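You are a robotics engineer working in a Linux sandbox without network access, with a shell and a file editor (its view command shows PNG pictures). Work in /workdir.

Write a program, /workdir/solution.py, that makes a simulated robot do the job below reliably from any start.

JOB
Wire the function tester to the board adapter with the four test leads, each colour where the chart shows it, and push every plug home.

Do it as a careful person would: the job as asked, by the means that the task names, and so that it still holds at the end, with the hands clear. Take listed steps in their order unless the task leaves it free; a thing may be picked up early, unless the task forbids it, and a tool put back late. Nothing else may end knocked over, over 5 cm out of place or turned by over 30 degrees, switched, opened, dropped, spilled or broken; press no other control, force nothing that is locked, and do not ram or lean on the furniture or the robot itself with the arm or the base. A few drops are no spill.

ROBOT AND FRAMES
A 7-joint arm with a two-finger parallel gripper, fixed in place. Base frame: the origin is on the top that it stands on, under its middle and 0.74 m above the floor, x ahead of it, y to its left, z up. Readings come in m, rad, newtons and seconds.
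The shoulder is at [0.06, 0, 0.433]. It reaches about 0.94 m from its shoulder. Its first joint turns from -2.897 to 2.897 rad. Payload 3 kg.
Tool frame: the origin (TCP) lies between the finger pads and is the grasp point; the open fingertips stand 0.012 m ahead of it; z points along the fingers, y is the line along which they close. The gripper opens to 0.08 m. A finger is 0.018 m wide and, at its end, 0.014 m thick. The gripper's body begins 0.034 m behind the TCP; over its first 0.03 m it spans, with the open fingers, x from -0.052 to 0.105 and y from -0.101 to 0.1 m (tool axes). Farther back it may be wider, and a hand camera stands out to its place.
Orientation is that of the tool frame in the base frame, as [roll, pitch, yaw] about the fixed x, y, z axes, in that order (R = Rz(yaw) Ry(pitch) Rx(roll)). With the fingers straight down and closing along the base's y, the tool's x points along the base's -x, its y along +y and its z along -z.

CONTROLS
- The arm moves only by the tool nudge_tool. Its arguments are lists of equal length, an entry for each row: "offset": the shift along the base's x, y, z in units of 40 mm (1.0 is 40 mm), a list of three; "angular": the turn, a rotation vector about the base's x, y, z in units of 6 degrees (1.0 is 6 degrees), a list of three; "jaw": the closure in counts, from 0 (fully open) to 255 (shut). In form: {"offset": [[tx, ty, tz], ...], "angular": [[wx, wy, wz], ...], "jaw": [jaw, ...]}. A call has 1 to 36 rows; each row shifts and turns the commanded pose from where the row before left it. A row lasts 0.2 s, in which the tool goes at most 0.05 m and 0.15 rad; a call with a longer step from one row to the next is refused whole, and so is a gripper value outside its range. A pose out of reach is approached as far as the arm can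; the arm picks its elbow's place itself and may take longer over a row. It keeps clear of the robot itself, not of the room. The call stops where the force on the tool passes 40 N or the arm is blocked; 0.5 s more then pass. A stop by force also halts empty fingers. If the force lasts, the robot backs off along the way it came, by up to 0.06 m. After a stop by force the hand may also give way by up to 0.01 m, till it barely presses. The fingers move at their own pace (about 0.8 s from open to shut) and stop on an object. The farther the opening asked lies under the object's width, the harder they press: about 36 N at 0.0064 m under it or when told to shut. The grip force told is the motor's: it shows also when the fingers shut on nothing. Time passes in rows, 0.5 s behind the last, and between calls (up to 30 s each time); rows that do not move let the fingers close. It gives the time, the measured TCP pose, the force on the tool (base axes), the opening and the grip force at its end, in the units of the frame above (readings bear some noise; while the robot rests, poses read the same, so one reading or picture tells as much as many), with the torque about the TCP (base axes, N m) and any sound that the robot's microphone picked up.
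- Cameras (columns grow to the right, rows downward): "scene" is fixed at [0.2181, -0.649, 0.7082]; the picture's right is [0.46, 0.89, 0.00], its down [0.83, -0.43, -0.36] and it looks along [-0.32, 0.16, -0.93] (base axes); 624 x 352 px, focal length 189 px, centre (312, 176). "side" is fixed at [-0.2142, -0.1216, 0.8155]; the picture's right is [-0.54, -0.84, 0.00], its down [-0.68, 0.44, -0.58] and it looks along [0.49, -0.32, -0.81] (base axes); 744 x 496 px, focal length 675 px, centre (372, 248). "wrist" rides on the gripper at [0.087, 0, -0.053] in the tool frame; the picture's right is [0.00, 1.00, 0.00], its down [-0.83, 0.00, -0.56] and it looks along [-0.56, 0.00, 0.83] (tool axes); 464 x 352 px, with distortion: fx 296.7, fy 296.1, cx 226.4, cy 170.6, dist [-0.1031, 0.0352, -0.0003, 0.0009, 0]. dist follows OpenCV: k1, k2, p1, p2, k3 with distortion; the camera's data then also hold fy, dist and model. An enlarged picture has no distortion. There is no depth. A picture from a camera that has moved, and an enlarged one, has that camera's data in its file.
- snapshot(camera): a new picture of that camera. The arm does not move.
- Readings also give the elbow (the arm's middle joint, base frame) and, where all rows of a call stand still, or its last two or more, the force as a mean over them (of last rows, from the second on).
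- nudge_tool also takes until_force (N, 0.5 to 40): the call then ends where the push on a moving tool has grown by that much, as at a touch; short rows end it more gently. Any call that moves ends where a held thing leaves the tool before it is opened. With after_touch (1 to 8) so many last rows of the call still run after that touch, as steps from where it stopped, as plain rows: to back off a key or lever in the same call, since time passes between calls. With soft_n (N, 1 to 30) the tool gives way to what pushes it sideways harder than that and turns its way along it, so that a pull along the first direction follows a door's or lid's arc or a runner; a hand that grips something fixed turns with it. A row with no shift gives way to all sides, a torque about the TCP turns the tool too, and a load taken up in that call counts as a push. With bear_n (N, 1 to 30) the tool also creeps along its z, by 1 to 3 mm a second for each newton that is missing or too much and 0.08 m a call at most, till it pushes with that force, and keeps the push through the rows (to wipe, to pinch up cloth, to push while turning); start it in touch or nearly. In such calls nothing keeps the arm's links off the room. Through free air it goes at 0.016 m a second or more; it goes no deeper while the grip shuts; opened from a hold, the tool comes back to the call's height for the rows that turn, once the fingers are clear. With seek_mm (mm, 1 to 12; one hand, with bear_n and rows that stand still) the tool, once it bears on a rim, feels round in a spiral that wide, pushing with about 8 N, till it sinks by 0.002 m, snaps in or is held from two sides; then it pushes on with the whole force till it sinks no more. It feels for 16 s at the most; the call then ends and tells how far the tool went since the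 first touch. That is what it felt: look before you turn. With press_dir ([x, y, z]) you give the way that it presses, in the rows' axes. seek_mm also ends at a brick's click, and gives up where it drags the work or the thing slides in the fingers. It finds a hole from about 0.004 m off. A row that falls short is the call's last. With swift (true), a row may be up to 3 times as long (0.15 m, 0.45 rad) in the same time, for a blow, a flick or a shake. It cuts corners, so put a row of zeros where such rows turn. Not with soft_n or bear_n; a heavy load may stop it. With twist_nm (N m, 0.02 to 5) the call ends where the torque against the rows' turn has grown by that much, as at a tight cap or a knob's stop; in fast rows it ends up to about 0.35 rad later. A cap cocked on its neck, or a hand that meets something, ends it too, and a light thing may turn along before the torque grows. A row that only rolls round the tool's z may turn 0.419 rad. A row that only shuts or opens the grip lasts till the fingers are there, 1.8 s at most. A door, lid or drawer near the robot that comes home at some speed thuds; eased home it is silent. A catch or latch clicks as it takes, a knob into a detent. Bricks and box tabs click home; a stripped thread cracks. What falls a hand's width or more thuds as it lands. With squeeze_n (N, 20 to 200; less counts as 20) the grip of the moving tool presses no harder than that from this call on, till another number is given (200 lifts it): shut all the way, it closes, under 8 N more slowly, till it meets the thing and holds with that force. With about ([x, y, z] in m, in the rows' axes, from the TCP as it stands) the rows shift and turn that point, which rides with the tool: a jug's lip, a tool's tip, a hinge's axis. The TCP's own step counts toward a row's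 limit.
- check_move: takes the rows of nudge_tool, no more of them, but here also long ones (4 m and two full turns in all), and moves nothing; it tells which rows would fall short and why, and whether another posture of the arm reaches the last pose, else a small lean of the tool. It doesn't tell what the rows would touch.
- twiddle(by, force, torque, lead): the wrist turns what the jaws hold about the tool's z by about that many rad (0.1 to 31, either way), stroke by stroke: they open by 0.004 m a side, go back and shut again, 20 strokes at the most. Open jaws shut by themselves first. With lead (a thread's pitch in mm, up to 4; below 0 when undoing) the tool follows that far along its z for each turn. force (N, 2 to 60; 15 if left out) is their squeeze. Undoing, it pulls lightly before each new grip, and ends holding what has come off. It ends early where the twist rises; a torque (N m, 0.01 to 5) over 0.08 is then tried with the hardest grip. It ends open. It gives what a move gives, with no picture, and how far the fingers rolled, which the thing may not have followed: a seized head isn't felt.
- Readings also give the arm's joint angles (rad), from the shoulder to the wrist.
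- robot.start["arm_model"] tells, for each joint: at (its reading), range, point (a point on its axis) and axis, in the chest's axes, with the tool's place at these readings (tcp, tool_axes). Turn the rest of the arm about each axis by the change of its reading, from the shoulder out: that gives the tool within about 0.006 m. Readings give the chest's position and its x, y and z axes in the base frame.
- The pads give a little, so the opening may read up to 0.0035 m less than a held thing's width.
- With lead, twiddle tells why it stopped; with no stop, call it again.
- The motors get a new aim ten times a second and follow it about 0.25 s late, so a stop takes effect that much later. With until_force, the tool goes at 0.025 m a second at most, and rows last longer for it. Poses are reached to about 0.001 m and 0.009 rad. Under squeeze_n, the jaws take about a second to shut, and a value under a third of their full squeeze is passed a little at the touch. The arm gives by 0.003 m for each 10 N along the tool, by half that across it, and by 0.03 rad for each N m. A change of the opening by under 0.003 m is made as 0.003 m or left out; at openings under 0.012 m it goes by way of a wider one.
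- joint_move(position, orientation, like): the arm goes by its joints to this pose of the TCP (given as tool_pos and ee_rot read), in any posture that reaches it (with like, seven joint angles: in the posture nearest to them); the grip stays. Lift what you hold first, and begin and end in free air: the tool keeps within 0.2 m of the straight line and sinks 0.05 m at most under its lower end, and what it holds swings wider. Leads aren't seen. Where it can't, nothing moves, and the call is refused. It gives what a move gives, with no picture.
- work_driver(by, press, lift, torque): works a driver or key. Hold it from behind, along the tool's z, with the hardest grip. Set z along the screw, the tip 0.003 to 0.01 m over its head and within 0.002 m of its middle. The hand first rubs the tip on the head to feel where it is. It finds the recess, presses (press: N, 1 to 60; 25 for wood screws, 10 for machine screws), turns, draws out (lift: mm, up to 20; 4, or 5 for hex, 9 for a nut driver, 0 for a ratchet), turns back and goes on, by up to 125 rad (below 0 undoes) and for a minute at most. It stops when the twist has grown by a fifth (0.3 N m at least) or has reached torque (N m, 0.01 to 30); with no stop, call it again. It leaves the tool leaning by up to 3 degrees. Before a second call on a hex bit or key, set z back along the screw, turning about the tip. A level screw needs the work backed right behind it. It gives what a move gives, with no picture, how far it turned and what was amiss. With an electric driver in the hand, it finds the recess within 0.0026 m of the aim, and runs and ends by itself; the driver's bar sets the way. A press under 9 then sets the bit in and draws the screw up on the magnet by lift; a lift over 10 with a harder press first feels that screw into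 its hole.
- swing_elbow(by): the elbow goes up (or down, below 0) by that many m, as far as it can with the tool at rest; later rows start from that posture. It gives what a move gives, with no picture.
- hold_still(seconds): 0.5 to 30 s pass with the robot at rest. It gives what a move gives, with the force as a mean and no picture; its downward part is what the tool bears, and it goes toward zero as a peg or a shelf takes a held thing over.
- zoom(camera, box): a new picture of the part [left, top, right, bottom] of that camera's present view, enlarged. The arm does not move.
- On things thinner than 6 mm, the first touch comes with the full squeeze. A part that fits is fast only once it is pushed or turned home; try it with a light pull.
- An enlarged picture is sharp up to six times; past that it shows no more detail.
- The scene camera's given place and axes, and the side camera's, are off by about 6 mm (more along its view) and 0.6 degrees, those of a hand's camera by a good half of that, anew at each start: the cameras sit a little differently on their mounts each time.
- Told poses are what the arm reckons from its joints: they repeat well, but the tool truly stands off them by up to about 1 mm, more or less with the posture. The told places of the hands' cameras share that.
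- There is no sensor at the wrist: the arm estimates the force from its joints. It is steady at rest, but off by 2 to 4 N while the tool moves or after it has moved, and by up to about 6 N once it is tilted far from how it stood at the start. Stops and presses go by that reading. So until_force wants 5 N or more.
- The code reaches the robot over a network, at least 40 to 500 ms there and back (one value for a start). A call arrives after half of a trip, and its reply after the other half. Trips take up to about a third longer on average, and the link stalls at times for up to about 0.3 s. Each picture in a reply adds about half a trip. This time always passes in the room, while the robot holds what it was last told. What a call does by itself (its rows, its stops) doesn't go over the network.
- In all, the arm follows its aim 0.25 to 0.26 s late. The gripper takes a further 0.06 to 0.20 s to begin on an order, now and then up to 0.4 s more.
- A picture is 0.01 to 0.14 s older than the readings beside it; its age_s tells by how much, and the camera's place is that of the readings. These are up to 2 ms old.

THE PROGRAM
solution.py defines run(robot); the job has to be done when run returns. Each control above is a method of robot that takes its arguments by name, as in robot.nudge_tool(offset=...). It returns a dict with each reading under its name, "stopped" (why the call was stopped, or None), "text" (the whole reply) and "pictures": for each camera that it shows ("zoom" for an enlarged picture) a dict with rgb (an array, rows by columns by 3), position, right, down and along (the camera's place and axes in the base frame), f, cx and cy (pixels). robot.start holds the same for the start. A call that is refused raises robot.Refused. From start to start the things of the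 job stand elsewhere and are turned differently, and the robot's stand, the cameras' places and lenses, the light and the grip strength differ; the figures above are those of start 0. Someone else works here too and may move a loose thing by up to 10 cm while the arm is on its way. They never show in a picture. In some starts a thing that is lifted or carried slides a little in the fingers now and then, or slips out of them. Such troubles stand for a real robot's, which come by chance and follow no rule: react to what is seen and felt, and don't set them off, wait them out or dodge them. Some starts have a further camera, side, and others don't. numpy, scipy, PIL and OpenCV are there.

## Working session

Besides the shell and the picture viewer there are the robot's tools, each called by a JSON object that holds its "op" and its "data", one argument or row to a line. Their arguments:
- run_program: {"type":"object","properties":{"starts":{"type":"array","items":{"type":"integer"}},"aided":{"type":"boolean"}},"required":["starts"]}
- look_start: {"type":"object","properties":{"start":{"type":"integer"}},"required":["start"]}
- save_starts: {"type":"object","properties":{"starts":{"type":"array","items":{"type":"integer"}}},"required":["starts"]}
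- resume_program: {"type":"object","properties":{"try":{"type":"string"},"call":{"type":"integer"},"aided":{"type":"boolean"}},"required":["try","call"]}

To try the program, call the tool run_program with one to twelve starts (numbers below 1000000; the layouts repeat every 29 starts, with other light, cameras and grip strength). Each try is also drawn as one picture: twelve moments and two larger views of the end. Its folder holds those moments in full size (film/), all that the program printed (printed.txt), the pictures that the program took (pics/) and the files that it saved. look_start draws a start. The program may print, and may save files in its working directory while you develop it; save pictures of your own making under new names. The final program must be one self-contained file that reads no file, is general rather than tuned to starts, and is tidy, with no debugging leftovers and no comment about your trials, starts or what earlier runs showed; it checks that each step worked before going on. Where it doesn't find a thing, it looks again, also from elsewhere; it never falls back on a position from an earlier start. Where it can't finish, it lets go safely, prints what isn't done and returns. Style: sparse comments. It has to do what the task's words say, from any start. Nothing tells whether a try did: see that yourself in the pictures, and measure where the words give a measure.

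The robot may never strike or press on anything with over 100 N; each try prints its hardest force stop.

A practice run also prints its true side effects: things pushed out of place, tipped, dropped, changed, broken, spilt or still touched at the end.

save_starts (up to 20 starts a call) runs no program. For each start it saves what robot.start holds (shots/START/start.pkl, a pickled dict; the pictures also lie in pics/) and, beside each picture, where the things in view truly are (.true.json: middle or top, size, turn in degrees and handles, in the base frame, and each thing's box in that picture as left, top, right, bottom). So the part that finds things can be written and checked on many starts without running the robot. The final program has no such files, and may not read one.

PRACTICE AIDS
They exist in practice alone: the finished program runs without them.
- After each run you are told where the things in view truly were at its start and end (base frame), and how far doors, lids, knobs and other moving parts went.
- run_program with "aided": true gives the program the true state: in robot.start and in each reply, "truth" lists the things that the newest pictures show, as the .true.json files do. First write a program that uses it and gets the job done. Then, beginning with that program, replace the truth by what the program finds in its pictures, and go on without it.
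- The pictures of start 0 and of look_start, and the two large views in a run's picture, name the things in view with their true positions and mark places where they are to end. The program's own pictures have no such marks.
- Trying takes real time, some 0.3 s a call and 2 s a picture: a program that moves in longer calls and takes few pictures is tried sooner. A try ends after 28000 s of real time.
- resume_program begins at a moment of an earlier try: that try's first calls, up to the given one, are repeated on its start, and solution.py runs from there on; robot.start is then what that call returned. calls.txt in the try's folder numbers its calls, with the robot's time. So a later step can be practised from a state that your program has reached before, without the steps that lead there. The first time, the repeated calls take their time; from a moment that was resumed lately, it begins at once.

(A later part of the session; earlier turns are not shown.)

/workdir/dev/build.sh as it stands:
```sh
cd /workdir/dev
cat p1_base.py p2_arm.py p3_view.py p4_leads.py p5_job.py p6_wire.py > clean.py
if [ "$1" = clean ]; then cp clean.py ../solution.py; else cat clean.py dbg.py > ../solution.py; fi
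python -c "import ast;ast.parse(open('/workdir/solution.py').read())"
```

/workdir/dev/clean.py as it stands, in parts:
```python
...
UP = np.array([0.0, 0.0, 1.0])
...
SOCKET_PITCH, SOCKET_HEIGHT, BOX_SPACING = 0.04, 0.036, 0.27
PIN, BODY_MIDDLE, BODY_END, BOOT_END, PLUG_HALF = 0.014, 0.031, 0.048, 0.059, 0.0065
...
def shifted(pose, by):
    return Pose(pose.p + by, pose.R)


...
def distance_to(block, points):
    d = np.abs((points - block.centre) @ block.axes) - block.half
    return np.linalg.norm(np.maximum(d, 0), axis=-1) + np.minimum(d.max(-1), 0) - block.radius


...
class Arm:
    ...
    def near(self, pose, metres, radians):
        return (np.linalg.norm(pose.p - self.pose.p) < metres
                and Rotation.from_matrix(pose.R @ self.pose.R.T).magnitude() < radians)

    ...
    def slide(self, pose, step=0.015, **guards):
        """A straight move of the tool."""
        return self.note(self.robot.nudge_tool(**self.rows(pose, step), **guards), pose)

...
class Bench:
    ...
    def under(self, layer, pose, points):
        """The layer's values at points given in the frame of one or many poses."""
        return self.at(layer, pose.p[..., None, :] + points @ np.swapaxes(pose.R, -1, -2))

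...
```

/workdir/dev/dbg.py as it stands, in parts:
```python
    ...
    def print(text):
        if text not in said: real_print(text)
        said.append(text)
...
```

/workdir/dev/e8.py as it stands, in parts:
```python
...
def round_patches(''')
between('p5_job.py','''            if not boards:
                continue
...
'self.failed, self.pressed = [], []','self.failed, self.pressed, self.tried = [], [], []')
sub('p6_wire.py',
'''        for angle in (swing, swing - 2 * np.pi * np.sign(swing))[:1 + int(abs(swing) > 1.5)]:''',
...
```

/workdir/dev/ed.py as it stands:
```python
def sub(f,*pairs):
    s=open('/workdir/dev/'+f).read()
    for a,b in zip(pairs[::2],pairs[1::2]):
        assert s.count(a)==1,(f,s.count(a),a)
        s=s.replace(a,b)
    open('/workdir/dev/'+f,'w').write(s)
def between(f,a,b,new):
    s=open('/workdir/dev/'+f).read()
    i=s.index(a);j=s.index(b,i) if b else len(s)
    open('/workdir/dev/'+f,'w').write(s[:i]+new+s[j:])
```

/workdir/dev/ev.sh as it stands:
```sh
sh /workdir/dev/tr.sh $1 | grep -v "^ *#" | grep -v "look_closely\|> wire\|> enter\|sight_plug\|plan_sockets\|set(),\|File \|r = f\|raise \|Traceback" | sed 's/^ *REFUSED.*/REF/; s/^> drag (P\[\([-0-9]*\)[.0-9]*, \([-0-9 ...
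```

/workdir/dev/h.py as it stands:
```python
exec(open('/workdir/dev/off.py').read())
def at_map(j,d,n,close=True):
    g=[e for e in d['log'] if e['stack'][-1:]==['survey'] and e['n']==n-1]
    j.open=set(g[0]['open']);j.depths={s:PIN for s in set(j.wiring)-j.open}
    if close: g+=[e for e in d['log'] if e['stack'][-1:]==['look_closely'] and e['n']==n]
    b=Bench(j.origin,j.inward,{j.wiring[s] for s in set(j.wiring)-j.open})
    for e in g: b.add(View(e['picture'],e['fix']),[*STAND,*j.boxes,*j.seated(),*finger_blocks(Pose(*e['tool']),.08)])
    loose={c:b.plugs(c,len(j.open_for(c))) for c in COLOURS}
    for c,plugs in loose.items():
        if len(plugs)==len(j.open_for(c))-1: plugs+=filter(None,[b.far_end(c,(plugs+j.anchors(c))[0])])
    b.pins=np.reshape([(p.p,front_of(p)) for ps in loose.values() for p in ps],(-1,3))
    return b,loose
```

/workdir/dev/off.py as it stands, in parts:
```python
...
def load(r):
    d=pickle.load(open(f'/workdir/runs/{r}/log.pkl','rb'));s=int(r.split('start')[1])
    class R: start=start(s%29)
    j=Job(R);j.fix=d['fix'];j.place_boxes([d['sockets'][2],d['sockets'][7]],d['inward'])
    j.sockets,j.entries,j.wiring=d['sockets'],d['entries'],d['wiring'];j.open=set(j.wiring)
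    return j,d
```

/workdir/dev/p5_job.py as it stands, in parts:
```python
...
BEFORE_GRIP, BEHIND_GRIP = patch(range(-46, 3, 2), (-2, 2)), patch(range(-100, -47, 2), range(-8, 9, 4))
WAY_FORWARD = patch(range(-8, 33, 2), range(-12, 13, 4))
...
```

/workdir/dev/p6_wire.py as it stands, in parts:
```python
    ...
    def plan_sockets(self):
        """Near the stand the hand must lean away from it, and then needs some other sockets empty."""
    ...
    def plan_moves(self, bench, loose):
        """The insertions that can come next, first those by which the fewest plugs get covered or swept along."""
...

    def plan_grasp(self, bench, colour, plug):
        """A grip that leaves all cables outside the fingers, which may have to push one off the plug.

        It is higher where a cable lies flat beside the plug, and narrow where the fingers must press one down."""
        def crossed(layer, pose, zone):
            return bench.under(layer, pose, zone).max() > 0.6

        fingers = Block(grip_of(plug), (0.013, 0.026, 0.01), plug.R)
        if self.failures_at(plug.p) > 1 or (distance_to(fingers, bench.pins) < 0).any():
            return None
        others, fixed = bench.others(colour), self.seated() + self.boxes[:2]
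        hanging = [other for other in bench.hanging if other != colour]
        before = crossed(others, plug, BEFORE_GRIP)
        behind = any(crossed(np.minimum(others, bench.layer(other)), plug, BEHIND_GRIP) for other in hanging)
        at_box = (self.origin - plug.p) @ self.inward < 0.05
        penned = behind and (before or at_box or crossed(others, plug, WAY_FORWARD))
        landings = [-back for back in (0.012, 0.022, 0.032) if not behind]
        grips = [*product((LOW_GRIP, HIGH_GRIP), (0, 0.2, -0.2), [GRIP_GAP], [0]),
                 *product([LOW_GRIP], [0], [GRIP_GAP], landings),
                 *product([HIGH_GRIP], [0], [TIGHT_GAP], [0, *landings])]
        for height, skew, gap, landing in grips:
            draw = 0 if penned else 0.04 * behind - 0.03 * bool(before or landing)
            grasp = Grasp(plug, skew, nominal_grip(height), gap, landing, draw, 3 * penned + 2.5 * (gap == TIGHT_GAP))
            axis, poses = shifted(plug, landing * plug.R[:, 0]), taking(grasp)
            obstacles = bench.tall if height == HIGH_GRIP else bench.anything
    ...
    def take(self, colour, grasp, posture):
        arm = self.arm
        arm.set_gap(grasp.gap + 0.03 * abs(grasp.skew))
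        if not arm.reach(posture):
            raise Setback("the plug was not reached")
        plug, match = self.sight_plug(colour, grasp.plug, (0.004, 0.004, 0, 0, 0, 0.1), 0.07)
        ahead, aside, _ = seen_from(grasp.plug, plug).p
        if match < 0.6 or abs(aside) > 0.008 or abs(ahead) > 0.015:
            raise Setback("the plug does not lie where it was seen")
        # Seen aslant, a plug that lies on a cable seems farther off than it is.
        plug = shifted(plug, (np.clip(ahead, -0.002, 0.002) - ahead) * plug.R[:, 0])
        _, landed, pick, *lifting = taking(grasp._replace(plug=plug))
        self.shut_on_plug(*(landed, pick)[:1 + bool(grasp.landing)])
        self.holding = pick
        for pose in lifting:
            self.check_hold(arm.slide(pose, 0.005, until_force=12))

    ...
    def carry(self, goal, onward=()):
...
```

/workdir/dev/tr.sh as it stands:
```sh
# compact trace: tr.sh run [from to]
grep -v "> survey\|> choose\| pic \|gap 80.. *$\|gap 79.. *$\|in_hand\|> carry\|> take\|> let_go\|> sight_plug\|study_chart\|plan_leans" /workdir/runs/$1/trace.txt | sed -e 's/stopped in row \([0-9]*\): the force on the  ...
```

View /workdir/v/m.png

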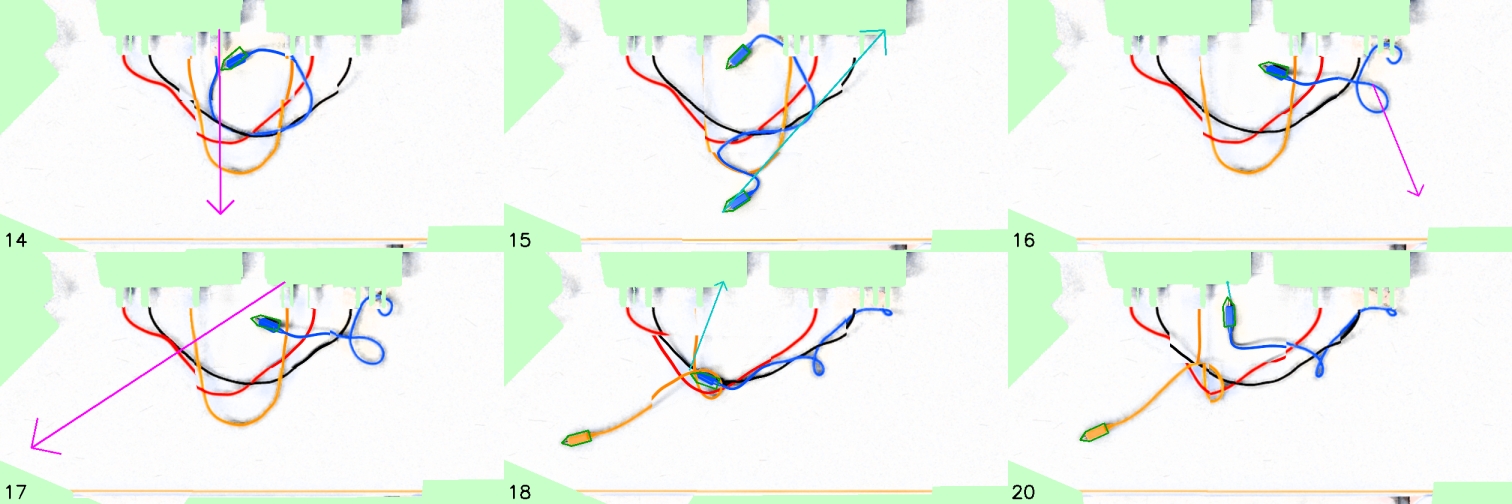

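```bash
cd /workdir/dev; mkdir -p bak34 && cp p[1-6]_*.py bak34/; python - <<'EOF'
from ed import *
sub('p5_job.py',
'''            return bench.under(layer, pose, zone).max() > 0.6

''','''            return bench.under(layer, pose, zone).max() > 0.6

        def roofed(draw):
            front = plug.p + np.outer(np.linspace(-PIN, draw, 6), plug.R[:, 0]) + (SOCKET_HEIGHT - PLUG_HALF) * UP
            return min(distance_to(block, front).min() for block in fixed) < 0.006

''') if 'def plan_grasp' in open('p5_job.py').read() else sub('p6_wire.py',
'''            return bench.under(layer, pose, zone).max() > 0.6

''','''            return bench.under(layer, pose, zone).max() > 0.6

        def roofed(draw):
            front = plug.p + np.outer(np.linspace(-PIN, draw, 6), plug.R[:, 0]) + (SOCKET_HEIGHT - PLUG_HALF) * UP
            return min(distance_to(block, front).min() for block in fixed) < 0.006

''')
sub('p6_wire.py',
'''        before = crossed(others, plug, BEFORE_GRIP)
''','''        before = roofed(0) or crossed(others, plug, BEFORE_GRIP)
''',
'''        at_box = (self.origin - plug.p) @ self.inward < 0.05
        penned = behind and (before or at_box or crossed(others, plug, WAY_FORWARD))
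''','''        penned = behind and (before or roofed(0.04) or crossed(others, plug, WAY_FORWARD))
''')
EOF
grep -n "def plan_grasp" -A36 p6_wire.py
cat > t56.py <<'EOF'
exec(open('/workdir/dev/h.py').read())
j,d=load(sys.argv[1]);j.plan_sockets()
for n in map(int,sys.argv[2:]):
    b,loose=at_map(j,d,n);print('map',n,j.open);seen=set()
    for C,m in j.plan_moves(b,loose)[:8]:
        c=j.wiring[m.socket];G=j.plan_grasp(b,c,m.plug)
        print(f'  {c} {np.round(m.plug.p[:2]*1000)} ->{m.socket} cost {C:.2f} grasp {G and [round(float(x),4) for x in G if np.isscalar(x)]}')
EOF
export OMP_NUM_THREADS=1; python t56.py 036_start206 1 3 4 5 10
```

```text
160:    def plan_grasp(self, bench, colour, plug):
161-        """A grip that leaves all cables outside the fingers, which may have to push one off the plug.
162-
163-        It is higher where a cable lies flat beside the plug, and narrow where the fingers must press one down."""
164-        def crossed(layer, pose, zone):
165-            return bench.under(layer, pose, zone).max() > 0.6
166-
167-        def roofed(draw):
168-            front = plug.p + np.outer(np.linspace(-PIN, draw, 6), plug.R[:, 0]) + (SOCKET_HEIGHT - PLUG_HALF) * UP
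169-            return min(distance_to(block, front).min() for block in fixed) < 0.006
170-
171-        fingers = Block(grip_of(plug), (0.013, 0.026, 0.01), plug.R)
172-        if self.failures_at(plug.p) > 1 or (distance_to(fingers, bench.pins) < 0).any():
173-            return None
174-        others, fixed = bench.others(colour), self.seated() + self.boxes[:2]
175-        hanging = [other for other in bench.hanging if other != colour]
176-        before = roofed(0) or crossed(others, plug, BEFORE_GRIP)
177-        behind = any(crossed(np.minimum(others, bench.layer(other)), plug, BEHIND_GRIP) for other in hanging)
178-        penned = behind and (before or roofed(0.04) or crossed(others, plug, WAY_FORWARD))
179-        landings = [-back for back in (0.012, 0.022, 0.032) if not behind]
180-        grips = [*product((LOW_GRIP, HIGH_GRIP), (0, 0.2, -0.2), [GRIP_GAP], [0]),
181-                 *product([LOW_GRIP], [0], [GRIP_GAP], landings),
182-                 *product([HIGH_GRIP], [0], [TIGHT_GAP], [0, *landings])]
183-        for height, skew, gap, landing in grips:
184-            draw = 0 if penned else 0.04 * behind - 0.03 * bool(before or landing)
185-            grasp = Grasp(plug, skew, nominal_grip(height), gap, landing, draw, 3 * penned + 2.5 * (gap == TIGHT_GAP))
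186-            axis, poses = shifted(plug, landing * plug.R[:, 0]), taking(grasp)
187-            obstacles = bench.tall if height == HIGH_GRIP else bench.anything
188-            in_the_way = (crossed(obstacles, swivelled(axis, skew), UNDER_FINGERS)
189-                          or any(crossed(bench.layer(other) * (bench.ahead < HANGING), axis, BETWEEN_FINGERS)
190-                                 for other in hanging if other != "black"))
191-            if not (crossed(others, axis, GRIP_ZONE) or in_the_way and gap == GRIP_GAP
192-                    or min(self.room(pose, gap, fixed) for pose in poses) < 0.002 or self.arm.route(poses)[1] > 6):
193-                return grasp
194-        return None
195-
196-    def failures_at(self, spot):
map 1 {0, 1, 3, 4, 5, 6, 8, 9}
  red [ 295. -440.] ->6 cost 14.04 grasp [0.0, 0.024, 0.0, 0.0, 0.0]
  red [ 394. -489.] ->6 cost 14.63 grasp [0.0, 0.024, -0.012, -0.03, 0.0]
  black [ 167. -258.] ->1 cost 15.16 grasp [0.0, 0.024, 0.0, 0.0, 0.0]
  black [ 248. -335.] ->8 cost 16.19 grasp [0.0, 0.024, 0.0, 0.0, 0.0]
  red [ 295. -440.] ->0 cost 16.36 grasp [0.0, 0.024, 0.0, 0.0, 0.0]
  yellow [ 466. -519.] ->5 cost 16.82 grasp [0.0, 0.024, 0.0, 0.0, 0.0]
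  yellow [ 466. -519.] ->3 cost 17.40 grasp [0.0, 0.024, 0.0, 0.0, 0.0]
  red [ 394. -489.] ->0 cost 18.57 grasp [0.0, 0.024, -0.012, -0.03, 0.0]
map 3 {0, 1, 3, 4, 5, 9}
  blue [ 227. -278.] ->4 cost 14.77 grasp [0.0, 0.024, 0.0, 0.04, 0.0]
  black [ 148. -269.] ->1 cost 15.85 grasp [0.0, 0.024, 0.0, 0.0, 0.0]
  yellow [ 468. -521.] ->5 cost 18.64 grasp [0.0, 0.024, 0.0, 0.0, 0.0]
  red [ 390. -485.] ->0 cost 18.97 grasp [0.0, 0.018, 0.0, 0.04, 2.5]
  yellow [ 468. -521.] ->3 cost 19.02 grasp [0.0, 0.024, 0.0, 0.0, 0.0]
  blue [ 227. -278.] ->9 cost 20.86 grasp [0.0, 0.024, 0.0, 0.04, 0.0]
  blue [ 315. -343.] ->4 cost 21.37 grasp [0.0, 0.024, 0.0, 0.0, 0.0]
  yellow [ 547. -596.] ->3 cost 21.86 grasp [-0.2, 0.024, 0.0, 0.0, 0.0]
map 4 {0, 1, 3, 5, 9}
  black [ 131. -338.] ->1 cost 9.93 grasp [0.0, 0.024, 0.0, 0.04, 0.0]
  yellow [ 465. -517.] ->5 cost 13.73 grasp [0.0, 0.024, -0.022, -0.03, 0.0]
  yellow [ 465. -517.] ->3 cost 14.13 grasp [0.0, 0.024, -0.022, -0.03, 0.0]
  red [ 390. -485.] ->0 cost 16.34 grasp [0.0, 0.018, 0.0, 0.04, 2.5]
  yellow [ 547. -596.] ->3 cost 16.85 grasp [-0.2, 0.024, 0.0, 0.0, 0.0]
  blue [ 313. -340.] ->9 cost 17.21 grasp [0.0, 0.024, 0.0, 0.0, 0.0]
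  yellow [ 547. -596.] ->5 cost 17.32 grasp [-0.2, 0.024, 0.0, 0.0, 0.0]
map 5 {0, 9, 3, 5}
  red [ 391. -487.] ->0 cost 9.15 grasp [0.0, 0.024, 0.0, 0.0, 3.0]
  yellow [ 471. -521.] ->5 cost 10.57 grasp [0.0, 0.024, 0.0, 0.0, 0.0]
  yellow [ 471. -521.] ->3 cost 11.14 grasp [0.0, 0.024, 0.0, 0.0, 0.0]
  blue [ 310. -339.] ->9 cost 14.35 grasp [0.0, 0.024, 0.0, 0.0, 0.0]
  yellow [ 545. -595.] ->3 cost 15.42 grasp None
  yellow [ 545. -595.] ->5 cost 15.90 grasp None
map 10 {9}
  blue [ 312. -341.] ->9 cost 0.60 grasp [0.0, 0.024, 0.0, 0.0, 3.0]
```

```bash
cd /workdir/dev; python - <<'EOF'
from ed import *
sub('p6_wire.py',
'''        arm = self.arm
        if self.holding is not None:
            pick = self.holding
            try:
                arm.slide(shifted(arm.pose, UP * max(0, 0.08 - arm.pose.p[2])))
                self.carry(shifted(pick, 0.07 * UP))
            except Setback:
                pass
            if self.holding is not None:
                arm.slide(shifted(arm.pose, UP * (pick.p[2] + 0.002 - arm.pose.p[2])), 0.005, until_force=8)
            self.holding = None
''','''        arm, pick = self.arm, self.holding
        if self.holding and not arm.near(pick, 0.06, 0.1):
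            arm.slide(shifted(arm.pose, UP * max(0, 0.08 - arm.pose.p[2])))
            with suppress(Setback):
                self.carry(shifted(pick, 0.07 * UP))
        if self.holding:
            arm.slide(shifted(arm.pose, UP * (pick.p[2] + 0.002 - arm.pose.p[2])), 0.005, until_force=8)
            self.holding = None
''')
EOF
sh build.sh
```

```text
(no output)
```

{"op": "run_program", "data": {
  "starts": [235,264,184,224,228,179,180,181,182,183,187,189]
}}

```text
start 235: the program ran to its end; ended at 860 s after 604 calls; force stops 0; side effects: none; picture: runs/037_start235/film.png
truly, at the start (base frame, m): red test lead middle [0.281, -0.622, 0.004]; red test plug middle [0.283, -0.465, 0.007], turned -19.0 degrees; red test plug middle [0.379, -0.517, 0.007], turned -23.0 degrees; black test lead middle [0.087, -0.419, 0.004]; black test plug middle [0.144, -0.28, 0.007], turned -44.0 degrees; black test plug middle [0.224, -0.356, 0.007], turned -44.0 degrees; yellow test lead middle [0.386, -0.679, 0.004]; yellow test plug middle [0.445, -0.541, 0.007], turned -44.0 degrees; yellow test plug middle [0.524, -0.618, 0.007], turned -45.0 degrees; blue test lead middle [0.169, -0.448, 0.003]; blue test plug middle [0.207, -0.303, 0.007], turned -36.0 degrees; blue test plug middle [0.296, -0.367, 0.007], turned -36.0 degrees
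truly, at the end (base frame, m): red test lead middle [0.293, -0.346, 0.028]; red test plug middle [0.442, -0.4, 0.036], turned -45.0 degrees; red test plug middle [0.222, -0.181, 0.036], turned -45.0 degrees; black test lead middle [0.315, -0.411, 0.016]; black test plug middle [0.251, -0.209, 0.036], turned -45.0 degrees; black test plug middle [0.498, -0.456, 0.036], turned -45.0 degrees; yellow test lead middle [0.321, -0.386, 0.036]; yellow test plug middle [0.413, -0.372, 0.036], turned -45.0 degrees; yellow test plug middle [0.307, -0.266, 0.036], turned -45.0 degrees; blue test lead middle [0.337, -0.461, 0.013]; blue test plug middle [0.336, -0.294, 0.036], turned -45.0 degrees; blue test plug middle [0.526, -0.485, 0.036], turned -45.0 degrees; wiring chart middle [0.556, -0.173, 0.133], turned -45.0 degrees
Trying again: the fingers did not get round the plug.
Trying again: the plug has slid too far in the fingers.
Done: all plugs are home.
END open set() time 859.9 calls 604 setbacks 4 drags 2

start 264: the program ran to its end; ended at 1035 s after 659 calls; force stops 0; side effects: none; picture: runs/037_start264/film.png
truly, at the start (base frame, m): red test lead middle [0.281, -0.622, 0.004]; red test plug middle [0.283, -0.465, 0.007], turned -19.0 degrees; red test plug middle [0.379, -0.517, 0.007], turned -23.0 degrees; black test lead middle [0.087, -0.419, 0.004]; black test plug middle [0.144, -0.28, 0.007], turned -44.0 degrees; black test plug middle [0.224, -0.356, 0.007], turned -44.0 degrees; yellow test lead middle [0.386, -0.679, 0.004]; yellow test plug middle [0.445, -0.541, 0.007], turned -44.0 degrees; yellow test plug middle [0.524, -0.618, 0.007], turned -45.0 degrees; blue test lead middle [0.169, -0.448, 0.003];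 blue test plug middle [0.207, -0.303, 0.007], turned -36.0 degrees; blue test plug middle [0.296, -0.367, 0.007], turned -36.0 degrees
truly, at the end (base frame, m): red test lead middle [0.253, -0.373, 0.025]; red test plug middle [0.442, -0.4, 0.036], turned -45.0 degrees; red test plug middle [0.222, -0.181, 0.036], turned -45.0 degrees; black test lead middle [0.304, -0.411, 0.019]; black test plug middle [0.251, -0.209, 0.036], turned -45.0 degrees; black test plug middle [0.498, -0.457, 0.036], turned -45.0 degrees; yellow test lead middle [0.354, -0.399, 0.031]; yellow test plug middle [0.413, -0.372, 0.036], turned -45.0 degrees; yellow test plug middle [0.307, -0.265, 0.036], turned -45.0 degrees; blue test lead middle [0.333, -0.455, 0.015]; blue test plug middle [0.336, -0.294, 0.036], turned -45.0 degrees; blue test plug middle [0.527, -0.485, 0.036], turned -45.0 degrees; wiring chart middle [0.556, -0.173, 0.133], turned -45.0 degrees
Trying again: the fingers did not get round the plug.
Done: all plugs are home.
END open set() time 1035.0 calls 659 setbacks 3 drags 6

start 184: the program ran to its end; ended at 960 s after 616 calls; force stops 0; side effects: none; picture: runs/037_start184/film.png
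truly, at the start (base frame, m): red test lead middle [0.151, -0.521, 0.003]; red test plug middle [0.237, -0.397, 0.007], turned -57.0 degrees; red test plug middle [0.297, -0.49, 0.007], turned -60.0 degrees; black test lead middle [0.087, -0.307, 0.003]; black test plug middle [0.107, -0.157, 0.007], turned -29.0 degrees; black test plug middle [0.203, -0.21, 0.007], turned -29.0 degrees; yellow test lead middle [0.325, -0.657, 0.003]; yellow test plug middle [0.428, -0.548, 0.007], turned -64.0 degrees; yellow test plug middle [0.475, -0.647, 0.007], turned -64.0 degrees; blue test lead middle [0.21, -0.497, 0.004]; blue test plug middle [0.22, -0.347, 0.007], turned -25.0 degrees; blue test plug middle [0.319, -0.394, 0.007], turned -25.0 degrees
truly, at the end (base frame, m): red test lead middle [0.248, -0.371, 0.019]; red test plug middle [0.222, -0.181, 0.036], turned -45.0 degrees; red test plug middle [0.442, -0.4, 0.036], turned -45.0 degrees; black test lead middle [0.301, -0.408, 0.016]; black test plug middle [0.251, -0.209, 0.036], turned -45.0 degrees; black test plug middle [0.498, -0.456, 0.036], turned -45.0 degrees; yellow test lead middle [0.259, -0.41, 0.015]; yellow test plug middle [0.307, -0.266, 0.036], turned -45.0 degrees; yellow test plug middle [0.413, -0.372, 0.036], turned -45.0 degrees; blue test lead middle [0.349, -0.48, 0.013]; blue test plug middle [0.335, -0.294, 0.036], turned -45.0 degrees; blue test plug middle [0.526, -0.485, 0.036], turned -45.0 degrees; wiring chart middle [0.576, -0.194, 0.133], turned -46.0 degrees
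Done: all plugs are home.
END open set() time 959.3 calls 616 setbacks 1 drags 6

start 224: the program ran to its end; ended at 989 s after 654 calls; force stops 0; side effects: none; picture: runs/037_start224/film.png
truly, at the start (base frame, m): red test lead middle [0.105, -0.433, 0.005]; red test plug middle [0.236, -0.36, 0.007], turned -84.0 degrees; red test plug middle [0.252, -0.476, 0.007], turned -85.0 degrees; black test lead middle [0.193, -0.414, 0.004]; black test plug middle [0.182, -0.265, 0.007], turned -16.0 degrees; black test plug middle [0.287, -0.297, 0.007], turned -18.0 degrees; yellow test lead middle [0.283, -0.665, 0.002]; yellow test plug middle [0.326, -0.521, 0.007], turned -38.0 degrees; yellow test plug middle [0.413, -0.588, 0.007], turned -38.0 degrees; blue test lead middle [0.161, -0.45, 0.005]; blue test plug middle [0.206, -0.307, 0.007], turned -41.0 degrees; blue test plug middle [0.294, -0.379, 0.007], turned -39.0 degrees; wiring chart middle [0.534, -0.151, 0.133], turned -45.0 degrees
truly, at the end (base frame, m): red test lead middle [0.248, -0.372, 0.025]; red test plug middle [0.222, -0.181, 0.036], turned -45.0 degrees; red test plug middle [0.442, -0.4, 0.036], turned -45.0 degrees; black test lead middle [0.363, -0.386, 0.036]; black test plug middle [0.251, -0.209, 0.036], turned 135.0 degrees; black test plug middle [0.498, -0.456, 0.036], turned 135.0 degrees; yellow test lead middle [0.288, -0.418, 0.023]; yellow test plug middle [0.413, -0.372, 0.036], turned -45.0 degrees; yellow test plug middle [0.307, -0.266, 0.036], turned -45.0 degrees; blue test lead middle [0.358, -0.429, 0.025]; blue test plug middle [0.526, -0.485, 0.036], turned -45.0 degrees; blue test plug middle [0.336, -0.294, 0.036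], turned 115.0 degrees; wiring chart middle [0.534, -0.151, 0.133], turned -45.0 degrees
Trying again: the cable was not caught.
Done: all plugs are home.
END open set() time 988.9 calls 654 setbacks 4 drags 105

start 228: the program ran to its end; ended at 779 s after 495 calls; force stops 0; side effects: none; picture: runs/037_start228/film.png
truly, at the start (base frame, m): red test lead middle [0.132, -0.484, 0.003]; red test plug middle [0.22, -0.367, 0.007], turned -59.0 degrees; red test plug middle [0.284, -0.457, 0.007], turned -60.0 degrees; black test lead middle [0.129, -0.369, 0.005]; black test plug middle [0.173, -0.243, 0.007], turned -26.0 degrees; black test plug middle [0.271, -0.292, 0.007], turned -29.0 degrees; yellow test lead middle [0.339, -0.654, 0.003]; yellow test plug middle [0.463, -0.57, 0.007], turned -77.0 degrees; yellow test plug middle [0.487, -0.677, 0.007], turned -77.0 degrees; blue test lead middle [0.181, -0.384, 0.003]; blue test plug middle [0.236, -0.244, 0.007], turned -43.0 degrees; blue test plug middle [0.317, -0.319, 0.007], turned -43.0 degrees; wiring chart middle [0.508, -0.123, 0.133], turned -45.0 degrees
truly, at the end (base frame, m): red test lead middle [0.249, -0.372, 0.015]; red test plug middle [0.222, -0.181, 0.036], turned -45.0 degrees; red test plug middle [0.442, -0.4, 0.036], turned -45.0 degrees; black test lead middle [0.296, -0.401, 0.018]; black test plug middle [0.251, -0.209, 0.036], turned -45.0 degrees; black test plug middle [0.498, -0.456, 0.036], turned -46.0 degrees; yellow test lead middle [0.263, -0.416, 0.019]; yellow test plug middle [0.307, -0.265, 0.036], turned -45.0 degrees; yellow test plug middle [0.413, -0.371, 0.036], turned -45.0 degrees; blue test lead middle [0.334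, -0.457, 0.021]; blue test plug middle [0.526, -0.485, 0.036], turned -45.0 degrees; blue test plug middle [0.335, -0.294, 0.036], turned -45.0 degrees; wiring chart middle [0.508, -0.123, 0.133], turned -45.0 degrees
Done: all plugs are home.
END open set() time 778.9 calls 495 setbacks 1 drags 2

start 179: the program ran to its end; ended at 846 s after 552 calls; force stops 0; side effects: none; picture: runs/037_start179/film.png
truly, at the start (base frame, m): red test lead middle [0.124, -0.488, 0.003]; red test plug middle [0.228, -0.379, 0.007], turned -65.0 degrees; red test plug middle [0.274, -0.479, 0.007], turned -65.0 degrees; black test lead middle [0.057, -0.334, 0.003]; black test plug middle [0.079, -0.185, 0.007], turned -30.0 degrees; black test plug middle [0.175, -0.24, 0.007], turned -30.0 degrees; yellow test lead middle [0.251, -0.572, 0.003]; yellow test plug middle [0.37, -0.466, 0.007], turned -83.0 degrees; yellow test plug middle [0.384, -0.575, 0.007], turned -83.0 degrees; blue test lead middle [0.183, -0.394, 0.003]; blue test plug middle [0.224, -0.249, 0.007], turned -37.0 degrees; blue test plug middle [0.312, -0.316, 0.007], turned -37.0 degrees
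truly, at the end (base frame, m): red test lead middle [0.26, -0.379, 0.016]; red test plug middle [0.222, -0.181, 0.036], turned -45.0 degrees; red test plug middle [0.442, -0.4, 0.036], turned -45.0 degrees; black test lead middle [0.3, -0.408, 0.018]; black test plug middle [0.251, -0.209, 0.036], turned -45.0 degrees; black test plug middle [0.498, -0.456, 0.036], turned -45.0 degrees; yellow test lead middle [0.294, -0.432, 0.013]; yellow test plug middle [0.307, -0.266, 0.036], turned -45.0 degrees; yellow test plug middle [0.413, -0.372, 0.036], turned -45.0 degrees; blue test lead middle [0.369, -0.48, 0.016]; blue test plug middle [0.335, -0.294, 0.036], turned -45.0 degrees; blue test plug middle [0.526, -0.485, 0.036], turned -45.0 degrees; wiring chart middle [0.506, -0.137, 0.133], turned -46.0 degrees
Done: all plugs are home.
END open set() time 845.9 calls 552 setbacks 1 drags 4

start 180: the program ran to its end; ended at 879 s after 578 calls; force stops 0; side effects: none; picture: runs/037_start180/film.png
truly, at the start (base frame, m): red test lead middle [0.635, -0.232, 0.004]; red test plug middle [0.52, -0.135, 0.007], turned 28.0 degrees; red test plug middle [0.617, -0.083, 0.007], turned 28.0 degrees; black test lead middle [0.253, -0.193, 0.003]; black test plug middle [0.171, -0.068, 0.007], turned 12.0 degrees; black test plug middle [0.278, -0.045, 0.007], turned 12.0 degrees; yellow test lead middle [0.702, -0.271, 0.002]; yellow test plug middle [0.603, -0.158, 0.007], turned 20.0 degrees; yellow test plug middle [0.706, -0.12, 0.007], turned 20.0 degrees; blue test lead middle [0.521, -0.167, 0.004]; blue test plug middle [0.415, -0.06, 0.007], turned 24.0 degrees; blue test plug middle [0.516, -0.016, 0.007], turned 24.0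 degrees
truly, at the end (base frame, m): red test lead middle [0.447, -0.085, 0.014]; red test plug middle [0.285, 0.029, 0.036], turned 0.0 degrees; red test plug middle [0.595, 0.029, 0.036], turned 0.0 degrees; black test lead middle [0.502, -0.077, 0.019]; black test plug middle [0.325, 0.029, 0.036], turned 0.0 degrees; black test plug middle [0.675, 0.029, 0.036], turned 0.0 degrees; yellow test lead middle [0.488, -0.107, 0.016]; yellow test plug middle [0.405, 0.029, 0.036], turned 0.0 degrees; yellow test plug middle [0.555, 0.029, 0.036], turned 0.0 degrees; blue test lead middle [0.555, -0.088, 0.015]; blue test plug middle [0.445, 0.029, 0.036], turned 0.0 degrees; blue test plug middle [0.715, 0.029, 0.036], turned 0.0 degrees; wiring chart middle [0.491, 0.262, 0.133], turned 0.0 degrees
Trying again: the hand was stopped on its way.
Done: all plugs are home.
END open set() time 878.5 calls 578 setbacks 2 drags 4

start 181: the program ran to its end; ended at 728 s after 484 calls; force stops 0; side effects: none; picture: runs/037_start181/film.png
truly, at the start (base frame, m): red test lead middle [0.195, -0.558, 0.004]; red test plug middle [0.217, -0.41, 0.007], turned -28.0 degrees; red test plug middle [0.313, -0.464, 0.007], turned -30.0 degrees; black test lead middle [0.054, -0.392, 0.003]; black test plug middle [0.064, -0.242, 0.007], turned -25.0 degrees; black test plug middle [0.163, -0.288, 0.007], turned -25.0 degrees; yellow test lead middle [0.358, -0.701, 0.003]; yellow test plug middle [0.419, -0.564, 0.007], turned -45.0 degrees; yellow test plug middle [0.496, -0.642, 0.007], turned -45.0 degrees; blue test lead middle [0.206, -0.486, 0.003]; blue test plug middle [0.225, -0.337, 0.007], turned -29.0 degrees; blue test plug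 middle [0.322, -0.39, 0.007], turned -29.0 degrees; wiring chart middle [0.538, -0.155, 0.133], turned -45.0 degrees
truly, at the end (base frame, m): red test lead middle [0.253, -0.375, 0.015]; red test plug middle [0.222, -0.181, 0.036], turned -45.0 degrees; red test plug middle [0.442, -0.4, 0.036], turned -45.0 degrees; black test lead middle [0.305, -0.411, 0.018]; black test plug middle [0.251, -0.209, 0.036], turned -45.0 degrees; black test plug middle [0.498, -0.456, 0.036], turned -45.0 degrees; yellow test lead middle [0.269, -0.42, 0.015]; yellow test plug middle [0.307, -0.266, 0.036], turned -45.0 degrees; yellow test plug middle [0.413, -0.372, 0.036], turned -45.0 degrees; blue test lead middle [0.329, -0.441, 0.017]; blue test plug middle [0.336, -0.294, 0.036], turned -45.0 degrees; blue test plug middle [0.526, -0.485, 0.036], turned -45.0 degrees; wiring chart middle [0.538, -0.155, 0.133], turned -45.0 degrees
Done: all plugs are home.
END open set() time 727.8 calls 484 setbacks 1 drags 2

start 182: the program ran to its end; ended at 863 s after 588 calls; force stops 0; side effects: none; picture: runs/037_start182/film.png
truly, at the start (base frame, m): red test lead middle [0.244, -0.332, 0.003]; red test plug middle [0.104, -0.387, 0.007], turned 90.0 degrees; red test plug middle [0.104, -0.277, 0.007], turned 90.0 degrees; black test lead middle [0.292, -0.681, 0.003]; black test plug middle [0.144, -0.711, 0.007], turned 80.0 degrees; black test plug middle [0.164, -0.603, 0.007], turned 80.0 degrees; yellow test lead middle [0.355, -0.16, 0.003]; yellow test plug middle [0.211, -0.202, 0.007], turned 85.0 degrees; yellow test plug middle [0.22, -0.093, 0.007], turned 85.0 degrees; blue test lead middle [0.248, -0.488, 0.003]; blue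 test plug middle [0.104, -0.533, 0.007], turned 86.0 degrees; blue test plug middle [0.112, -0.423, 0.007], turned 86.0 degrees
truly, at the end (base frame, m): red test lead middle [0.181, -0.444, 0.015]; red test plug middle [0.07, -0.615, 0.036], turned 90.0 degrees; red test plug middle [0.07, -0.305, 0.036], turned 90.0 degrees; black test lead middle [0.172, -0.405, 0.021]; black test plug middle [0.07, -0.225, 0.036], turned 90.0 degrees; black test plug middle [0.07, -0.575, 0.036], turned 90.0 degrees; yellow test lead middle [0.208, -0.422, 0.019]; yellow test plug middle [0.07, -0.495, 0.036], turned 90.0 degrees; yellow test plug middle [0.071, -0.345, 0.036], turned 90.0 degrees; blue test lead middle [0.195, -0.322, 0.014]; blue test plug middle [0.07, -0.455, 0.036], turned 90.0 degrees; blue test plug middle [0.071, -0.185, 0.036], turned 89.0 degrees; wiring chart middle [-0.165, -0.398, 0.133], turned 92.0 degrees
Trying again: the plug was not reached.
Done: all plugs are home.
END open set() time 862.8 calls 588 setbacks 3 drags 4

start 183: the program ran to its end; ended at 619 s after 435 calls; force stops 0; side effects: none; picture: runs/037_start183/film.png
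truly, at the start (base frame, m): red test lead middle [0.26, -0.293, 0.003]; red test plug middle [0.142, -0.384, 0.007], turned 107.0 degrees; red test plug middle [0.109, -0.279, 0.007], turned 105.0 degrees; black test lead middle [0.258, -0.685, 0.003]; black test plug middle [0.131, -0.765, 0.007], turned 101.0 degrees; black test plug middle [0.11, -0.657, 0.007], turned 101.0 degrees; yellow test lead middle [0.301, -0.249, 0.004]; yellow test plug middle [0.167, -0.319, 0.007], turned 95.0 degrees; yellow test plug middle [0.157, -0.209, 0.007], turned 96.0 degrees; blue test lead middle [0.29, -0.463, 0.003]; blue test plug middle [0.184, -0.569, 0.007], turned 114.0 degrees; blue test plug middle [0.14, -0.468, 0.007], turned 114.0 degrees; wiring chart middle [-0.166, -0.402, 0.133], turned 90.0 degrees
truly, at the end (base frame, m): red test lead middle [0.176, -0.436, 0.017]; red test plug middle [0.07, -0.615, 0.036], turned 90.0 degrees; red test plug middle [0.07, -0.305, 0.036], turned 90.0 degrees; black test lead middle [0.177, -0.398, 0.023]; black test plug middle [0.07, -0.575, 0.036], turned 90.0 degrees; black test plug middle [0.07, -0.225, 0.036], turned 90.0 degrees; yellow test lead middle [0.206, -0.432, 0.016]; yellow test plug middle [0.07, -0.495, 0.036], turned 90.0 degrees; yellow test plug middle [0.07, -0.345, 0.036], turned 90.0 degrees; blue test lead middle [0.174, -0.351, 0.02]; blue test plug middle [0.071, -0.185, 0.036], turned 89.0 degrees; blue test plug middle [0.07, -0.455, 0.036], turned 90.0 degrees; wiring chart middle [-0.166, -0.402, 0.133], turned 90.0 degrees
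Done: all plugs are home.
END open set() time 619.3 calls 435 setbacks 1 drags 0

start 187: the program ran to its end; ended at 762 s after 487 calls; force stops 0; side effects: none; picture: runs/037_start187/film.png
truly, at the start (base frame, m): red test lead middle [0.259, -0.523, 0.003]; red test plug middle [0.33, -0.39, 0.007], turned -50.0 degrees; red test plug middle [0.402, -0.474, 0.007], turned -50.0 degrees; black test lead middle [0.046, -0.413, 0.003]; black test plug middle [0.136, -0.292, 0.007], turned -58.0 degrees; black test plug middle [0.193, -0.386, 0.007], turned -58.0 degrees; yellow test lead middle [0.371, -0.656, 0.003]; yellow test plug middle [0.469, -0.542, 0.007], turned -62.0 degrees; yellow test plug middle [0.521, -0.64, 0.007], turned -62.0 degrees; blue test lead middle [0.065, -0.334, 0.004]; blue test plug middle [0.148, -0.21, 0.007], turned -55.0 degrees; blue test plug middle [0.211, -0.3, 0.007], turned -55.0 degrees
truly, at the end (base frame, m): red test lead middle [0.268, -0.378, 0.014]; red test plug middle [0.222, -0.181, 0.036], turned -45.0 degrees; red test plug middle [0.442, -0.4, 0.036], turned -45.0 degrees; black test lead middle [0.297, -0.405, 0.018]; black test plug middle [0.251, -0.209, 0.036], turned -45.0 degrees; black test plug middle [0.498, -0.456, 0.036], turned -45.0 degrees; yellow test lead middle [0.262, -0.413, 0.014]; yellow test plug middle [0.307, -0.266, 0.036], turned -45.0 degrees; yellow test plug middle [0.413, -0.372, 0.036], turned -45.0 degrees; blue test lead middle [0.338, -0.471, 0.014]; blue test plug middle [0.335, -0.294, 0.036], turned -45.0 degrees; blue test plug middle [0.526, -0.485, 0.036], turned -45.0 degrees; wiring chart middle [0.553, -0.176, 0.133], turned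 -45.0 degrees
Done: all plugs are home.
END open set() time 761.5 calls 487 setbacks 1 drags 2

start 189: the program ran to its end; ended at 1104 s after 678 calls; force stops 0; side effects: none; picture: runs/037_start189/film.png
truly, at the start (base frame, m): red test lead middle [0.32, -0.58, 0.003]; red test plug middle [0.32, -0.444, 0.007], turned -10.0 degrees; red test plug middle [0.429, -0.463, 0.007], turned -10.0 degrees; black test lead middle [0.117, -0.404, 0.004]; black test plug middle [0.149, -0.257, 0.007], turned -33.0 degrees; black test plug middle [0.241, -0.318, 0.007], turned -33.0 degrees; yellow test lead middle [0.367, -0.697, 0.003]; yellow test plug middle [0.414, -0.554, 0.007], turned -39.0 degrees; yellow test plug middle [0.499, -0.624, 0.007], turned -39.0 degrees; blue test lead middle [0.178, -0.429, 0.003]; blue test plug middle [0.206, -0.281, 0.007], turned -32.0 degrees; blue test plug middle [0.299, -0.34, 0.007], turned -32.0 degrees; wiring chart middle [0.532, -0.152, 0.133], turned -44.0 degrees
truly, at the end (base frame, m): red test lead middle [0.247, -0.367, 0.014]; red test plug middle [0.222, -0.181, 0.036], turned -45.0 degrees; red test plug middle [0.442, -0.4, 0.036], turned -45.0 degrees; black test lead middle [0.305, -0.404, 0.022]; black test plug middle [0.251, -0.209, 0.036], turned 135.0 degrees; black test plug middle [0.498, -0.456, 0.036], turned -45.0 degrees; yellow test lead middle [0.275, -0.424, 0.014]; yellow test plug middle [0.307, -0.265, 0.036], turned -45.0 degrees; yellow test plug middle [0.413, -0.372, 0.036], turned -45.0 degrees; blue test lead middle [0.333, -0.45, 0.017]; blue test plug middle [0.335, -0.294, 0.036], turned -45.0 degrees; blue test plug middle [0.526, -0.485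, 0.036], turned -45.0 degrees; wiring chart middle [0.532, -0.152, 0.133], turned -44.0 degrees
Trying again: the fingers did not get round the plug.
Done: all plugs are home.
END open set() time 1103.5 calls 678 setbacks 2 drags 105
```

```bash
cd /workdir/dev; for s in 180 235; do echo "== $s"; sh ev.sh 037_start$s | sed 's/depths.*//' | paste -sd'|' | cut -c1-2200; done; grep -B12 -A8 "hand was stopped" ../runs/037_start180/trace.txt | cut -c1-200; grep -B12 "slid too far" ../runs/037_start235/trace.txt | cut -c1-200
```

```text
== 180
| 1 drag 194,-174 by 0.185,-0.077 0 CLEARING x | 2 con4 402,-31 0 | 3 drag 724,-166 by 0.053,0.053 0 CLEARING x | 4 con6 604,-55 0 | 5 drag 617,-205 by 0.021,-0.021 0 CLEARING x | 6 con9 504,10 0 | 7 con8 278,-55 0 | 8 con5 754,-40 0 | 9 con1 304,-134 0 | 10 con0 504,-112 0 h22.6 0.018,0,0,5.5 ! the hand was stopped on its way | 11 drag 654,-246 by 0.129,0.054 0 | 12 con3 521,-230 0 | 13 con0 422,-125 0 h22.6 0.018,0,0.04,2.5 
== 235
| 1 con6 295,-436 0 | 2 con8 246,-334 0 | 3 con4 226,-278 0 h20.3 0.024,0,0.04,0 | 4 con1 142,-340 0 h20.3 0.024,0,0.04,0 | 5 drag 369,-564 by -0.129,-0.054 0 | 6 con0 295,-536 0 h22.6 0.018,0,0,2.5 ! the fingers did not get round the plug | 7 con0 295,-536 0 h22.6 0.018,0,0.04,2.5 ! the fingers did not get round the plug | 8 con9 313,-339 0 | 9 con3 544,-600 0 | 10 drag 291,-627 by 0.129,-0.054 0 | 11 con0 321,-560 0 h22.6 0.024,0,0.04,0 | 12 con5 116,-376 0 h22.6 0.024,0,0.04,0 ! the plug has slid too far in the fingers | 13 con5 121,-387 0 h22.6 0.018,0,0,2.5 
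> connect (0,(P[504.4, -112.5, 6.5],0,P[-31.7, 0.0, 22.6],0.018,0,0,5.5),[-0.157, 0.599, -0.162, 2.201, 0.507, 0.636, -2.849])
  > take 
       #366 t554 nudge  [522.3 -87.1 159.9] F [-1.2 -0.5  1.1] gap 17.8  
    > sight_plug (red,P[504.4, -112.5, 6.5],(0.004,0.004,0,0,0,0.1),0.07)
         pic 66
      < sight_plug (P[504.8, -106.1, 6.5],0.8249)
       #371 t560 nudge  [ 522.4 -141.8   43.8] F [0.8 1.4 0. ] gap 17.8  
       #372 t562 nudge {'until_force': 8} [ 523.1 -142.4   19.9] F [1.5 0.8 2. ] gap 17.8  
       #373 t563 nudge  [ 523.2 -142.4   19.6] F [1.9 1.  2.6] gap 12.2  
       #374 t564 nudge {'until_force': 12} [ 522.3 -142.    26.4] F [ 0.7  0.9 -1.3] gap 12.2  
       #375 t567 nudge {'until_force': 12} [ 522.5 -142.    84. ] F [-0.5  1.  -0.8] gap 12.2  
  > carry 
       ! the hand was stopped on its way [ 0.346  0.536 -0.405  2.585  1.339  0.243 -3.152]
> let_go 
     #378 t571 nudge  [ 410.1 -108.1   85.8] F [ 8.8  4.5 -1.2] gap 12.2  
  > carry 
     #381 t577 nudge {'until_force': 8} [ 523.  -142.2   20.4] F [-0.2  2.2  0.6] gap 12.2  
     #382 t578 nudge  [ 522.8 -142.1   20.4] F [-0.2  2.   1.2] gap 20.1  
     #383 t580 nudge  [ 533.  -164.4  101.2] F [-0.6  2.3 -0.3] gap 20.1  
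> survey 
     #384 t582 nudge  [ 533.1 -164.5  101. ] F [-0.7  2.2 -0.3] gap 79.9  
         pic 83
      < sight_plug (P[114.5, -380.3, 6.5],0.967)
       #444 t639 nudge  [ 140.5 -351.7   43.5] F [1.8 1.  1.5] gap 24.6  
       #445 t640 nudge {'until_force': 8} [ 140.9 -351.8   18.5] F [2.6 0.4 3.8] gap 24.6  
       #446 t642 nudge  [ 140.9 -351.8   18.6] F [2.6 0.4 3.8] gap 12.0  
       #447 t644 nudge {'until_force': 12} [ 114.1 -381.3   26.8] F [2.  3.4 1.7] gap 12.0  
       #448 t647 nudge {'until_force': 12} [ 114.9 -380.6   84. ] F [5.7 3.7 0.5] gap 12.0  
  > carry 
  > in_hand 
    > sight_plug (yellow,P[350.5, -434.9, 55.1],(0.003,0.001,0.003,0,0.1,0),0.04)
         pic 84
      < sight_plug (P[352.4, -432.2, 70.2],0.9114)
       ! the plug has slid too far in the fingers [-1.375  0.684  0.319  2.15  -1.089  0.497 -0.901]
```

```bash
cd /workdir/runs; grep -h "^ *! " 02[1-9]_start*/trace.txt 03*_start*/trace.txt | sed 's/^ *! //; s/ \[.*//' | sort | uniq -c | sort -rn; grep -l "slipped out" */trace.txt | tr '\n' ' '; echo; grep -h "thud\|fell\|pop" 03*_start*/trace.txt | cut -c1-260 | head -8; python -m pyflakes --version; cd ../dev; awk 'length>120' clean.py; grep -n "#" clean.py
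```

```text
     39 the fingers did not close on the plug alone
     19 the fingers did not get round the plug
     18 the pin did not find the socket
     17 no way was found for the plug
     14 the plug has slid too far in the fingers
     13 the hand was stopped on its way
     12 the cable was not drawn all the way
     11 the cable was not caught
      9 the plug was not reached
      7 the plug does not lie where it was seen
      2 the cable was not reached

     #620 t950 nudge  [ 227.2 -232.2   45.7] F [-0.1 -1.4  1.5] gap 12.2  ['heard: pop']
     #657 t1006 nudge  [ 310.9 -317.9   45.7] F [-1.1 -1.1  2.2] gap 12.2  ['heard: pop']
     #389 t564 nudge  [ 284.5 -289.8   47.8] F [0.7 0.1 1.5] gap 12.2  ['heard: pop']
     #177 t258 nudge  [ 187.6 -318.1   99. ] F [ 0.4  0.8 -2.5] gap 80.0  ['heard: thud']
     #644 t1112 nudge  [ 103.9 -227.6   45.4] F [ 0.8  0.3 -1.2] gap 12.0  ['heard: pop']
     #772 t1328 nudge  [ 103.8 -304.3   45.7] F [-0.4 -1.2 -0.4] gap 12.0  ['heard: pop']
     #810 t1388 nudge  [ 104.4 -455.    45.6] F [-0.7 -1.6  0.5] gap 12.0  ['heard: pop']
     #847 t1443 nudge  [ 103.9 -344.5   45.2] F [ 0.1 -1.5  0. ] gap 12.2  ['heard: pop']
20:# Sizes of the things, in m. A plug's frame has its origin at the pin's tip and x along the pin.
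23:# A cable from a socket is off the bench up to HANGING before the boxes.
137:# ---------------------------------------------------------------- arm
146:# Spheres (x, y, z, radius) that fill the hand, in the tool frame.
344:# ---------------------------------------------------------------- pictures
500:    # Black with a sheen is no darker than a shadow, but greyer than the bluish mat.
543:# Points of a plug seen from above: those that should show its colour, and those that should not.
570:        evidence[..., :3] *= np.minimum(1, 2 - 2 * evidence[..., 3:])  # the hue of black is mere grain
596:        layer = np.minimum(1, self.layer(colour) * (1 if colour == "black" else 1.5))  # glare weakens a colour
669:    if grazing and colour == "blue":  # the sheen leaves only a trace of this colour
746:# ---------------------------------------------------------------- the job
748:# A plug is gripped this far behind its tip, with the hand tilted and the TCP at one of two heights.
760:# The fingers come down `landing` before the grip and slide to it; they draw the plug forward by `draw` before lifting.
1151:        # Seen aslant, a plug that lies on a cable seems farther off than it is.
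1188:        # A twisted cable may stand its plug on edge, and the fingers then hold it by its edges.
1239:        # A picture may mislead the same way each time.
1398:                    # A plug that hangs over the bench's edge would catch on it unless it is lifted.
python3.13: No module named pyflakes
```

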